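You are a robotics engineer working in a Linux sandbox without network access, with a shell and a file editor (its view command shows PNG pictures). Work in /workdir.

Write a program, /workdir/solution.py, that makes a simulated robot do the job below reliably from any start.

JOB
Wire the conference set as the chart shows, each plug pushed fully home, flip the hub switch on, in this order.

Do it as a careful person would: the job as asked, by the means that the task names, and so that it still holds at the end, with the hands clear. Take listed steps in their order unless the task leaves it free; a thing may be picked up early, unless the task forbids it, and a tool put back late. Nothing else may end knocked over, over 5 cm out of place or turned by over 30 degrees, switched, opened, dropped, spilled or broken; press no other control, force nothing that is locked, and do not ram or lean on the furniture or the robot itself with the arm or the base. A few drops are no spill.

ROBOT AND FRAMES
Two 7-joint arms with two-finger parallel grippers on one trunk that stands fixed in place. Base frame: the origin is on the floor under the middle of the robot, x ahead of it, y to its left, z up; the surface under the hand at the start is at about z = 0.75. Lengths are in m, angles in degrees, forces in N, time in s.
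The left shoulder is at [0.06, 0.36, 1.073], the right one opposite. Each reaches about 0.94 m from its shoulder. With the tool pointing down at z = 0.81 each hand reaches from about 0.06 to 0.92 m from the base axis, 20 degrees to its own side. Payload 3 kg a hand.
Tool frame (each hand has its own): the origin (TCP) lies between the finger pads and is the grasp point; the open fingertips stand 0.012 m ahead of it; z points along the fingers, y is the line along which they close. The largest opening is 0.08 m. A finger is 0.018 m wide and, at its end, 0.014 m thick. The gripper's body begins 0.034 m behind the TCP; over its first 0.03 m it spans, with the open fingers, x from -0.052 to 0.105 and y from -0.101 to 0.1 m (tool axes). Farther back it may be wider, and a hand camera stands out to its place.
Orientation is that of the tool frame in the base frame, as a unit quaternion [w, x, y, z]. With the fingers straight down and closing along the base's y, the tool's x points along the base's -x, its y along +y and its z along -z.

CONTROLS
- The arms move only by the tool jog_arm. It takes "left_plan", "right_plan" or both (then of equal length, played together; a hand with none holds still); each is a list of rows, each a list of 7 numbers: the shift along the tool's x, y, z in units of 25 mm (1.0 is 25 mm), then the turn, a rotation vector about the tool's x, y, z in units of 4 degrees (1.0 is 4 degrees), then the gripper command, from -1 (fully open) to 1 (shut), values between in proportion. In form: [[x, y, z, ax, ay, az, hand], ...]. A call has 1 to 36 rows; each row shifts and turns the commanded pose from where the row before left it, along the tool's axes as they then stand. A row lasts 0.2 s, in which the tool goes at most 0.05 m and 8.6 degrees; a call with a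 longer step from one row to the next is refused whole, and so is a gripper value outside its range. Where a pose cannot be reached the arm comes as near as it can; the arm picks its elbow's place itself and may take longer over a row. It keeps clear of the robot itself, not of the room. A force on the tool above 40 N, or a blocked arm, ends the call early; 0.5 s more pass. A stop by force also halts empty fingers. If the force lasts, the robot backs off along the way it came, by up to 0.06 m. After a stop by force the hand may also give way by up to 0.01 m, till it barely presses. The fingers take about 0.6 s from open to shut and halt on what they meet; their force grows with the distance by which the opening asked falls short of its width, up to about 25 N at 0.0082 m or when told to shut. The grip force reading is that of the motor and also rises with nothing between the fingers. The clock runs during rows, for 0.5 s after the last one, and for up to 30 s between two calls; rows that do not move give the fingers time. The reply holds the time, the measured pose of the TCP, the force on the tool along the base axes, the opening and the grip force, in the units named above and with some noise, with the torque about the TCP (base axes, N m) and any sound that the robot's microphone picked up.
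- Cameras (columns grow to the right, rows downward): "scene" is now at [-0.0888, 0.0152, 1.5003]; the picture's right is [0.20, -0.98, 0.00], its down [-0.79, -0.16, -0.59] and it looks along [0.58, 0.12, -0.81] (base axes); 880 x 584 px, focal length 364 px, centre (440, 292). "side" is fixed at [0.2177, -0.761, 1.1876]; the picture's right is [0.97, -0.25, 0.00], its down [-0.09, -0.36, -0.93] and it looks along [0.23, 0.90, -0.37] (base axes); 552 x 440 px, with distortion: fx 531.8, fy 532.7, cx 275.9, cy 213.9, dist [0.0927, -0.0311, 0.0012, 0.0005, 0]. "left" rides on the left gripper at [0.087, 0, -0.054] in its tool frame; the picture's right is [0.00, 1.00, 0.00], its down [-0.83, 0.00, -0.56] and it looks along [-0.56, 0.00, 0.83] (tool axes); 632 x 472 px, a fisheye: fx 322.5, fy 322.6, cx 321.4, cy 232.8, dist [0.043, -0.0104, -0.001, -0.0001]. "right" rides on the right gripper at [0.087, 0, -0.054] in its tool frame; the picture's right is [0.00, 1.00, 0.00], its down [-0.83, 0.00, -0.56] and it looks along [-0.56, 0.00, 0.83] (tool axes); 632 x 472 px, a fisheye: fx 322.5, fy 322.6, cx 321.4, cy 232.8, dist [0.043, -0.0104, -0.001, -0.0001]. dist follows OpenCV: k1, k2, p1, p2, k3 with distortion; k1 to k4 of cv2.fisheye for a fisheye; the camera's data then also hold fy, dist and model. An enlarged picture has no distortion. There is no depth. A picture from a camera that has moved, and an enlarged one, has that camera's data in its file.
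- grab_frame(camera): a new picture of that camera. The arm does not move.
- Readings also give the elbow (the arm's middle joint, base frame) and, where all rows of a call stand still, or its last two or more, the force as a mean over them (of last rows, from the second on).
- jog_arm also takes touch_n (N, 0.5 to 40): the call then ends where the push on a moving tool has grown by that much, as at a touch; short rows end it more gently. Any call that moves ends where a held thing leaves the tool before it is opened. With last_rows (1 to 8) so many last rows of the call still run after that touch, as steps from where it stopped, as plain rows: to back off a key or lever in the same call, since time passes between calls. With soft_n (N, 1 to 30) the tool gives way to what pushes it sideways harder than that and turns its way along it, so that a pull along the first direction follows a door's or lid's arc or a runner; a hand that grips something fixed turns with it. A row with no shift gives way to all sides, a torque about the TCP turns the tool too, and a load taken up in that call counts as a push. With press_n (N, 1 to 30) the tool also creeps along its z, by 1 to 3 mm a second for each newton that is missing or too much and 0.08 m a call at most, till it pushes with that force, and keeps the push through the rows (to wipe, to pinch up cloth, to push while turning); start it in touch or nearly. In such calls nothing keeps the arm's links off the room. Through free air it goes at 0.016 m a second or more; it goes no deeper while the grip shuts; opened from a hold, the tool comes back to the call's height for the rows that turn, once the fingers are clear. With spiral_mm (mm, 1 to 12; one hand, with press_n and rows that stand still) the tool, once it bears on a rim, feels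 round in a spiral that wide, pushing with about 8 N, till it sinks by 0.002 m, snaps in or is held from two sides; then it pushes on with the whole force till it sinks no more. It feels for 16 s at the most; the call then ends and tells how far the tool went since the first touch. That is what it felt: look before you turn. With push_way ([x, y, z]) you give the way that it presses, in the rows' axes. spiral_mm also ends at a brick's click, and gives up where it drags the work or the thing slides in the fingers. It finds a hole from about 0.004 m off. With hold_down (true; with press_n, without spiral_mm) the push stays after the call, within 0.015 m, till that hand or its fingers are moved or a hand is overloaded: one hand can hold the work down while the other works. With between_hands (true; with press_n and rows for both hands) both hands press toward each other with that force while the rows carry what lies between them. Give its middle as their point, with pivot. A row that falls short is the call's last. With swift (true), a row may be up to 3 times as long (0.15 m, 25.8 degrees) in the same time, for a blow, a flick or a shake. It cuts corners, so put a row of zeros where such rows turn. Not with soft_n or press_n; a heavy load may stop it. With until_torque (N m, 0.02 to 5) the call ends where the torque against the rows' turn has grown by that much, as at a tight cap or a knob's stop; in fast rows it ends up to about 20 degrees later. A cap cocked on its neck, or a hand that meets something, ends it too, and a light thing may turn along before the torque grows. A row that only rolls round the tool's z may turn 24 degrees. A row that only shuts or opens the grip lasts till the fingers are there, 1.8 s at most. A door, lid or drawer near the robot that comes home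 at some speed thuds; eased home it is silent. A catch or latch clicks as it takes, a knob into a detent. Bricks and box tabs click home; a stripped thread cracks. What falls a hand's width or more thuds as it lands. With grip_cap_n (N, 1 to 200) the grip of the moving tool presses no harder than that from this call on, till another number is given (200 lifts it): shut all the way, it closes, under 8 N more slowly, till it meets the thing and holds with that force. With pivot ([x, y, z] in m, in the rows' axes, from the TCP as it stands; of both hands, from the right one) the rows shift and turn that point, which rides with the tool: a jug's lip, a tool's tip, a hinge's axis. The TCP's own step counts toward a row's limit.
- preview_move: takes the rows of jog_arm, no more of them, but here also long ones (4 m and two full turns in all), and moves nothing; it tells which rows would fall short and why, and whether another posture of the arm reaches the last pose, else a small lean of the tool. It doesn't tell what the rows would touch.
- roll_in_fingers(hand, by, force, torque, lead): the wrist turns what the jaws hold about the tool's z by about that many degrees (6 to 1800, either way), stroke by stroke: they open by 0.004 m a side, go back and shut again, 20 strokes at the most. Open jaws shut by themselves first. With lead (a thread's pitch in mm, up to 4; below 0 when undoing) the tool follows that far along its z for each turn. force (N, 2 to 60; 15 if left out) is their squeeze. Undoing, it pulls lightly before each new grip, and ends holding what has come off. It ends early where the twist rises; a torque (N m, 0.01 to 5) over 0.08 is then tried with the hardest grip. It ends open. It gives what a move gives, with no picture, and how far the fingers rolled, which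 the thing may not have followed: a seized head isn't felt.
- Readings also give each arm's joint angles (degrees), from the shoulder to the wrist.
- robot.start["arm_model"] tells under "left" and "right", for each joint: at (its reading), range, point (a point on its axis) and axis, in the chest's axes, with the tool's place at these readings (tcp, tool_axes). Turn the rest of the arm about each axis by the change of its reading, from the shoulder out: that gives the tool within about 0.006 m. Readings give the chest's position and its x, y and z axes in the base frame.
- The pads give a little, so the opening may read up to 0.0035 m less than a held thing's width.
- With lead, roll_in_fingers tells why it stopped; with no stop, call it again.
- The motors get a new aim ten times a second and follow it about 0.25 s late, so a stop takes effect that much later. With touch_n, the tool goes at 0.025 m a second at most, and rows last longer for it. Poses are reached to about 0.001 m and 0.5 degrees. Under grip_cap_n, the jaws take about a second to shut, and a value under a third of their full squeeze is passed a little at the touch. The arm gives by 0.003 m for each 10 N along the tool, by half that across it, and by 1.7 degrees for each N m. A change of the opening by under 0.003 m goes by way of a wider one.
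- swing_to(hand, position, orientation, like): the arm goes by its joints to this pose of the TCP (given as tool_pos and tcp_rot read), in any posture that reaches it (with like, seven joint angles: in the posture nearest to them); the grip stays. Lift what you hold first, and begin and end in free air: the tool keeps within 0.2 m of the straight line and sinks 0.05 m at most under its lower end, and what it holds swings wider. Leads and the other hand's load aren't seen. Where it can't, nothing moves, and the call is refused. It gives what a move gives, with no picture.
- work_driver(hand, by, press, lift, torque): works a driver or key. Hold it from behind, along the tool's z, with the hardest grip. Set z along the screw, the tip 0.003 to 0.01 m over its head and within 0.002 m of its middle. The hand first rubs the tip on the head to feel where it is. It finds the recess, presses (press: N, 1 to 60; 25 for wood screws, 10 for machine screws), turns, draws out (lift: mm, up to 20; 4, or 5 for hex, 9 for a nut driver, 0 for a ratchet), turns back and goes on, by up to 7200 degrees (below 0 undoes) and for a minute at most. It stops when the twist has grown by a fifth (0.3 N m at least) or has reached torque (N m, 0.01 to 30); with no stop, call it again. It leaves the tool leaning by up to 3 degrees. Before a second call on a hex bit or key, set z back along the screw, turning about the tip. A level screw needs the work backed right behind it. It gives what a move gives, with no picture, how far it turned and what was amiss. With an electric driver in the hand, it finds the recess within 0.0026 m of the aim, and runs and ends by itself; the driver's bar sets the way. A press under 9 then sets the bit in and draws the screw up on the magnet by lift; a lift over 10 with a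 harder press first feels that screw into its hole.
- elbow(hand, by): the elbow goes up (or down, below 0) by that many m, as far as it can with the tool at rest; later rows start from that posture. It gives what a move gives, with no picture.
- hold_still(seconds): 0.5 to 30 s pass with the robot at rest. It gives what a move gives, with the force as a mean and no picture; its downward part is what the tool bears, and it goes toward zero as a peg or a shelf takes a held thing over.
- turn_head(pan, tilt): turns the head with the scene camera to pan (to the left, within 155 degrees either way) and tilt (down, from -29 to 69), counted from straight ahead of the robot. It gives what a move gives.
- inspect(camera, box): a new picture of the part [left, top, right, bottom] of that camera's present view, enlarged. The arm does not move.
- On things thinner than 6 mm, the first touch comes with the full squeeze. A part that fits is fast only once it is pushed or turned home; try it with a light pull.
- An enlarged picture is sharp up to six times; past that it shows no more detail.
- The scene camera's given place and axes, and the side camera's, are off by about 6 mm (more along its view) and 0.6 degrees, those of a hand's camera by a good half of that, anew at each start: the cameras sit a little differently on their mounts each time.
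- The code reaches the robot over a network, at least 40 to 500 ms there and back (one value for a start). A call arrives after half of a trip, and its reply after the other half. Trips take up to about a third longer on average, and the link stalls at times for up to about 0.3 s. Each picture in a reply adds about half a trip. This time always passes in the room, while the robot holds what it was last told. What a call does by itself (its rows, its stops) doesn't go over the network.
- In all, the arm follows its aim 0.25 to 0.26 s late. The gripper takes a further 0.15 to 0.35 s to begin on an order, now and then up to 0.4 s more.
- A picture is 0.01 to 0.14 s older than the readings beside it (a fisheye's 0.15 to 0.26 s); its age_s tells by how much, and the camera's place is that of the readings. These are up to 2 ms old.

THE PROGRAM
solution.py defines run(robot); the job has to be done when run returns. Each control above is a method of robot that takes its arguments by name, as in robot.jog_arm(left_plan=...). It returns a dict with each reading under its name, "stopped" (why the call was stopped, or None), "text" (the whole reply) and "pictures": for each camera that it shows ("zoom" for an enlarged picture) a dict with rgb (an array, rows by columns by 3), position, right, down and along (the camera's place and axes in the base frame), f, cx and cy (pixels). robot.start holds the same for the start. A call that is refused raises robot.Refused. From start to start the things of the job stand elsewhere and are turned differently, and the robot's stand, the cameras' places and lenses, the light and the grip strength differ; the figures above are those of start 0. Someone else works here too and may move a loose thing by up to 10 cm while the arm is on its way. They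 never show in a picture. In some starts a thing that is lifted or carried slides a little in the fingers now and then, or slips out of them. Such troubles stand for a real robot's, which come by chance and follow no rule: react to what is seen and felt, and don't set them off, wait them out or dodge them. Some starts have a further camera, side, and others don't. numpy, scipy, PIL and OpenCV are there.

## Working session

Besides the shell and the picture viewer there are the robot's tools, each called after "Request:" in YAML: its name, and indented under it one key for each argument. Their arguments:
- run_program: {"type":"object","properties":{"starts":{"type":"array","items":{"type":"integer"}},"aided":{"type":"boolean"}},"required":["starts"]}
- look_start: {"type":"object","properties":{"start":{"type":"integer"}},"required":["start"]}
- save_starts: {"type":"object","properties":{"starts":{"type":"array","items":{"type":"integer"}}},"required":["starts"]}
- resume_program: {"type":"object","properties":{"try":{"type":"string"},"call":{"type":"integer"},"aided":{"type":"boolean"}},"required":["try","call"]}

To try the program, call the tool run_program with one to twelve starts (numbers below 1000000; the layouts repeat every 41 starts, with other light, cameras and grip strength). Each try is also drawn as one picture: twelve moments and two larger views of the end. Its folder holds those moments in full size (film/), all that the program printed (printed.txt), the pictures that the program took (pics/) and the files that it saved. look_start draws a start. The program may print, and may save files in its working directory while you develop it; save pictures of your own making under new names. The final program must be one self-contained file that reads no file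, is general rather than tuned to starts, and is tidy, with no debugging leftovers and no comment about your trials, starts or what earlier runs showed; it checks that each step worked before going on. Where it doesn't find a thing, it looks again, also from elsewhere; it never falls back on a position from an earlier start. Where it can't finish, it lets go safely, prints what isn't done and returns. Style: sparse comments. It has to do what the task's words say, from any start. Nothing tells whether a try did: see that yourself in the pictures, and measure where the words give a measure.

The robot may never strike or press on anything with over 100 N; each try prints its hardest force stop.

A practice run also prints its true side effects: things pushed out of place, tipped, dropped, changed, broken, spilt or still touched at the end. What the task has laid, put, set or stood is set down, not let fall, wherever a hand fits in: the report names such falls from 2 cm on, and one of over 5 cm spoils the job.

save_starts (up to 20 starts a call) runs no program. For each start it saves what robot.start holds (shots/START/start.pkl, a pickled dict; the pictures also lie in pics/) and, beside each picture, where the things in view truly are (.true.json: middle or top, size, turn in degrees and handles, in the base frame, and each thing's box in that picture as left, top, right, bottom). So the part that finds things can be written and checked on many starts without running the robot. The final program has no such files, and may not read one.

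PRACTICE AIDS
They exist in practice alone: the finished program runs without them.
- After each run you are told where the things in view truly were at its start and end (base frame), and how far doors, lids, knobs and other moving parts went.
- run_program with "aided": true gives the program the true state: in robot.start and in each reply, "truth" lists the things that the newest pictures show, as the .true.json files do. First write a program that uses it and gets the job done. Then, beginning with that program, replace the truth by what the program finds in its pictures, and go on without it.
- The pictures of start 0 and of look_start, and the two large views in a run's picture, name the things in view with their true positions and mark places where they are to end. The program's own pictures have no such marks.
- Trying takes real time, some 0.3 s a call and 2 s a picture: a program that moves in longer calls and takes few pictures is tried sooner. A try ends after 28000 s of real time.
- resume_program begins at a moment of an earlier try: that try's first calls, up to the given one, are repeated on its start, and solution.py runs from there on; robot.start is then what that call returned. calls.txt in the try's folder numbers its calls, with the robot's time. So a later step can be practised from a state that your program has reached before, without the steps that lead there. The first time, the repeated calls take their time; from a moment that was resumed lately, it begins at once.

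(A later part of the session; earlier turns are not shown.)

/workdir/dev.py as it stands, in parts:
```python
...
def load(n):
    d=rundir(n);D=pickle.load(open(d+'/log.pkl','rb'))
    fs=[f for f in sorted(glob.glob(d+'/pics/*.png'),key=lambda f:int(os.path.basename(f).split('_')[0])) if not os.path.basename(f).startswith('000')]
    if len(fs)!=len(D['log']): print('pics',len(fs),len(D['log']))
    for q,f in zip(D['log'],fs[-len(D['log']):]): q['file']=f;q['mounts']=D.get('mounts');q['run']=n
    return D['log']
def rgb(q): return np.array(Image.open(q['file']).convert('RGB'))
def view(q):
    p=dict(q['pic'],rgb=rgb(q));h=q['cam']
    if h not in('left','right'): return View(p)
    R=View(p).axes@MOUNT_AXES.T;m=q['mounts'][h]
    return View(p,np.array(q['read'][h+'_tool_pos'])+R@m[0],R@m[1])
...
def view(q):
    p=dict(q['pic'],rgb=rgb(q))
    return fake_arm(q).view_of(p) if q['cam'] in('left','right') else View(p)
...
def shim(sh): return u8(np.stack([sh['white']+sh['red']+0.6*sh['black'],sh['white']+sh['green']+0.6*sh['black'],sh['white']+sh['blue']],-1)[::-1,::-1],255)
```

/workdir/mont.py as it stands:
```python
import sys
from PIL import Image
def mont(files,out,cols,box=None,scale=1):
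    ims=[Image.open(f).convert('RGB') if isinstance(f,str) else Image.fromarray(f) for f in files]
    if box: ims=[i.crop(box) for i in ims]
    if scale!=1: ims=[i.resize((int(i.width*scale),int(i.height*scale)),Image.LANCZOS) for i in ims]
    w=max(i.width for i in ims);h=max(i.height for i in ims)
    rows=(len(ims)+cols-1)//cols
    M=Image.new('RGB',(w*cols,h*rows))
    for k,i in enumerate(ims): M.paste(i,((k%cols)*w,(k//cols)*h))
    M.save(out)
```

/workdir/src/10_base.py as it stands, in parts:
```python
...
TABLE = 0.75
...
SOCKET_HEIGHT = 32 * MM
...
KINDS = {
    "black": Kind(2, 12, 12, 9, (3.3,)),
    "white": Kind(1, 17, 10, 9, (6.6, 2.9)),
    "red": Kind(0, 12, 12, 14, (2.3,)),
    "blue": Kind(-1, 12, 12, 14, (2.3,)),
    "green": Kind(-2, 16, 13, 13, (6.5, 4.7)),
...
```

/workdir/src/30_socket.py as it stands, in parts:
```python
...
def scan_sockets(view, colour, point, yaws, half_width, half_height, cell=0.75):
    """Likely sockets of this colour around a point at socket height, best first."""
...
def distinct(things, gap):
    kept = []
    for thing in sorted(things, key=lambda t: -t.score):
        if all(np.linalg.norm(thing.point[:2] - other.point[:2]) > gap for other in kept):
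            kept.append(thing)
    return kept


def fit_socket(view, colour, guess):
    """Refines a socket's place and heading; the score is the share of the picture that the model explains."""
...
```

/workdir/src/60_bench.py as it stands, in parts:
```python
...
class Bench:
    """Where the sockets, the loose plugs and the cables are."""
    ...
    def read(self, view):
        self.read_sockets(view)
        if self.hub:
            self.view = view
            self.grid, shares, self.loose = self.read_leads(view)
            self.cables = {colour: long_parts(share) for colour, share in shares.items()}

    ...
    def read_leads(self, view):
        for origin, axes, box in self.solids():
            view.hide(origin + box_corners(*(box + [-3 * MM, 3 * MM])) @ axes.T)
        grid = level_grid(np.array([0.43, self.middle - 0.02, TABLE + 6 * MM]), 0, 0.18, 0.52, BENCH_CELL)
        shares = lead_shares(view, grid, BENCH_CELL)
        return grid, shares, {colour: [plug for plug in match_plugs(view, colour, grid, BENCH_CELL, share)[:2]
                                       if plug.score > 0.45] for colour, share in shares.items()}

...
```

View /workdir/v/a.png

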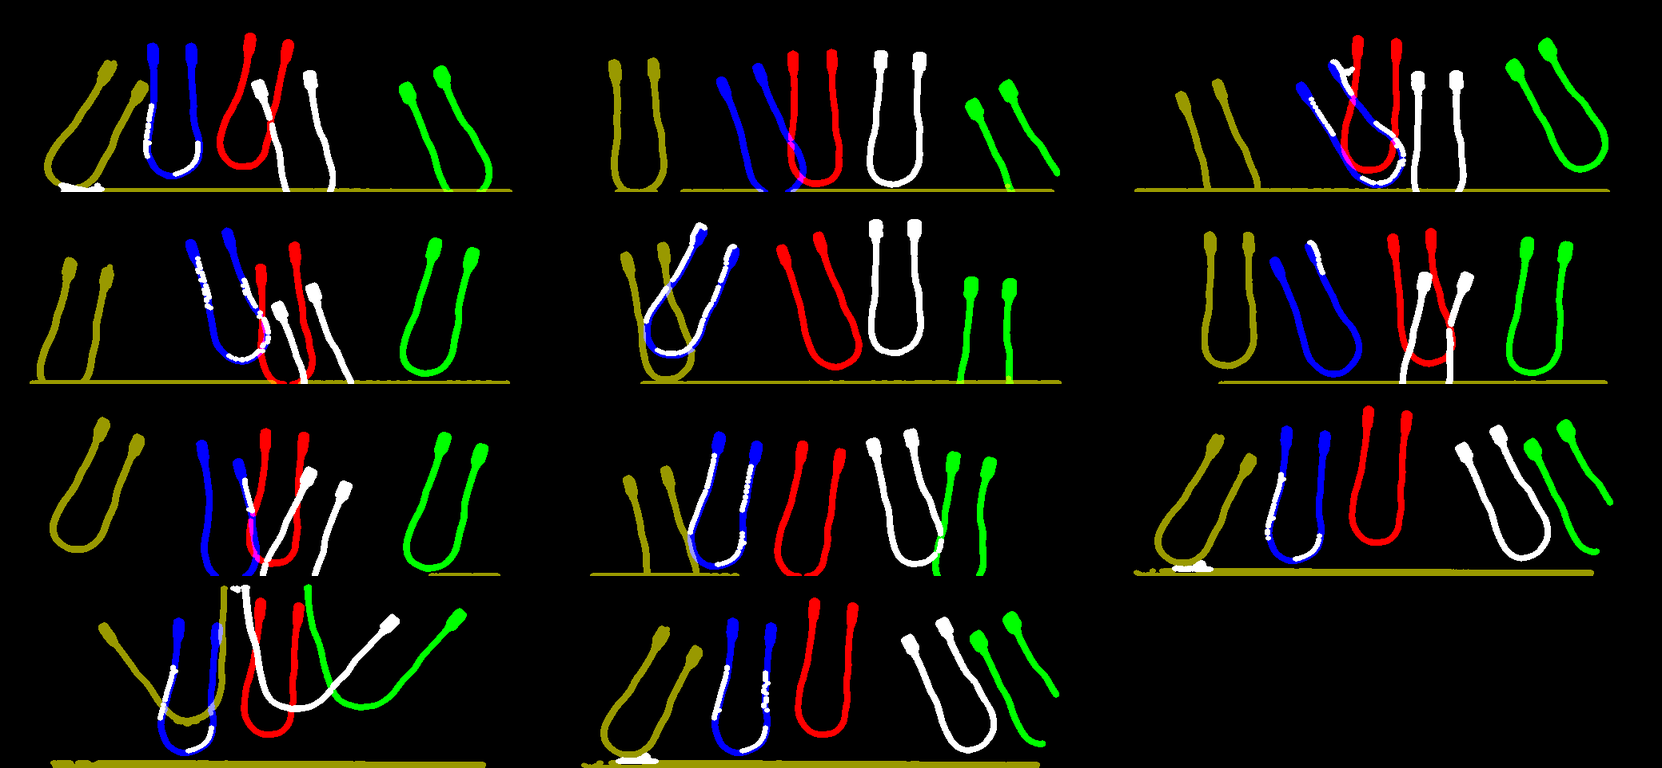

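```bash
cd /workdir && cat > t2.py <<'E'
exec(open('dev.py').read())
for d,i in (('runs/009_start41',0),('runs/009_start54',0),('runs/009_start56',0),('runs/007_start3',1)):
    q=[q for q in load(d) if q['tag']=='scene'][i];v=view(q);print(d)
    for c in KINDS:
        rough = [s for x in (0.585, 0.5) for s in scan_sockets(v, c, np.array([x, 0.03, TABLE + SOCKET_HEIGHT]), [0], 0.56, 0.07, cell=1.0)]
        print('  ',c,' | '.join('%.3f %.3f %.2f %.2f'%(*s.point[:2],s.score,fit_socket(v,c,s).score) for s in distinct(rough,0.02)[:4]))
b=Bench(None);b.read(view(q))
print({c:[(p.point[:2].round(3).tolist(),round(p.score,2)) for p in b.loose[c]] for c in KINDS})
g,sh,_=b.read_leads(view(q));mont([shim(sh),rgb(q)],'v/a.png',2)
E
python t2.py
```

```text
runs/009_start41
   black 0.569 0.188 0.94 0.93 | 0.563 0.039 0.73 0.93 | 0.563 -0.193 0.70 0.91 | 0.655 0.424 0.61 0.72
   white 0.568 0.151 0.94 0.96 | 0.562 0.406 0.92 0.95 | 0.549 0.144 0.47 0.34 | 0.537 -0.235 0.46 0.58
   red 0.579 0.293 0.96 0.94 | 0.566 0.114 0.95 0.93
   blue 0.575 -0.070 0.93 0.92 | 0.564 0.076 0.89 0.91
   green 0.563 -0.193 0.93 0.95 | 0.563 0.039 0.91 0.95 | 0.569 0.188 0.54 0.92
runs/009_start54
   black 0.593 0.087 0.97 0.97 | 0.597 -0.066 0.74 0.96 | 0.597 -0.308 0.71 0.94 | 0.657 0.137 0.63 0.68
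   white 0.594 0.049 0.92 0.98 | 0.593 0.305 0.92 0.98
   red 0.595 0.010 0.94 0.97 | 0.595 0.177 0.86 0.98
   blue 0.576 -0.167 0.90 0.96 | 0.596 -0.028 0.88 0.97
   green 0.597 -0.308 0.92 0.97 | 0.597 -0.066 0.91 0.98 | 0.593 0.087 0.54 0.97
runs/009_start56
   black 0.587 0.087 0.95 0.92 | 0.581 -0.067 0.73 0.92 | 0.599 -0.318 0.71 0.92 | 0.657 -0.116 0.60 0.72
   white 0.585 0.049 0.95 0.95 | 0.575 0.306 0.94 0.94 | 0.556 0.299 0.46 0.47
   red 0.594 0.196 0.96 0.95 | 0.584 0.010 0.94 0.93
   blue 0.589 -0.169 0.90 0.91 | 0.582 -0.028 0.90 0.91
   green 0.599 -0.318 0.93 0.95 | 0.581 -0.067 0.92 0.94 | 0.587 0.087 0.54 0.92
runs/007_start3
   black 0.598 0.385 0.89 0.96 | 0.602 0.086 0.87 0.90 | 0.595 -0.299 0.71 0.93 | 0.653 -0.164 0.62 0.65
   white 0.603 0.295 0.93 0.97
   red 0.592 0.198 0.94 0.97 | 0.602 0.009 0.93 0.96
   blue 0.598 -0.167 0.91 0.95 | 0.601 -0.029 0.87 0.93
   green 0.595 -0.299 0.92 0.97 | 0.601 -0.067 0.58 0.78 | 0.598 0.385 0.50 0.96 | 0.603 0.085 0.48 0.90
{'black': [], 'white': [([0.519, -0.22], 0.68)], 'red': [([0.54, -0.051], 0.75), ([0.544, 0.021], 0.68)], 'blue': [([0.501, 0.102], 0.75), ([0.51, 0.174], 0.74)], 'green': [([0.526, -0.345], 0.69)]}
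```

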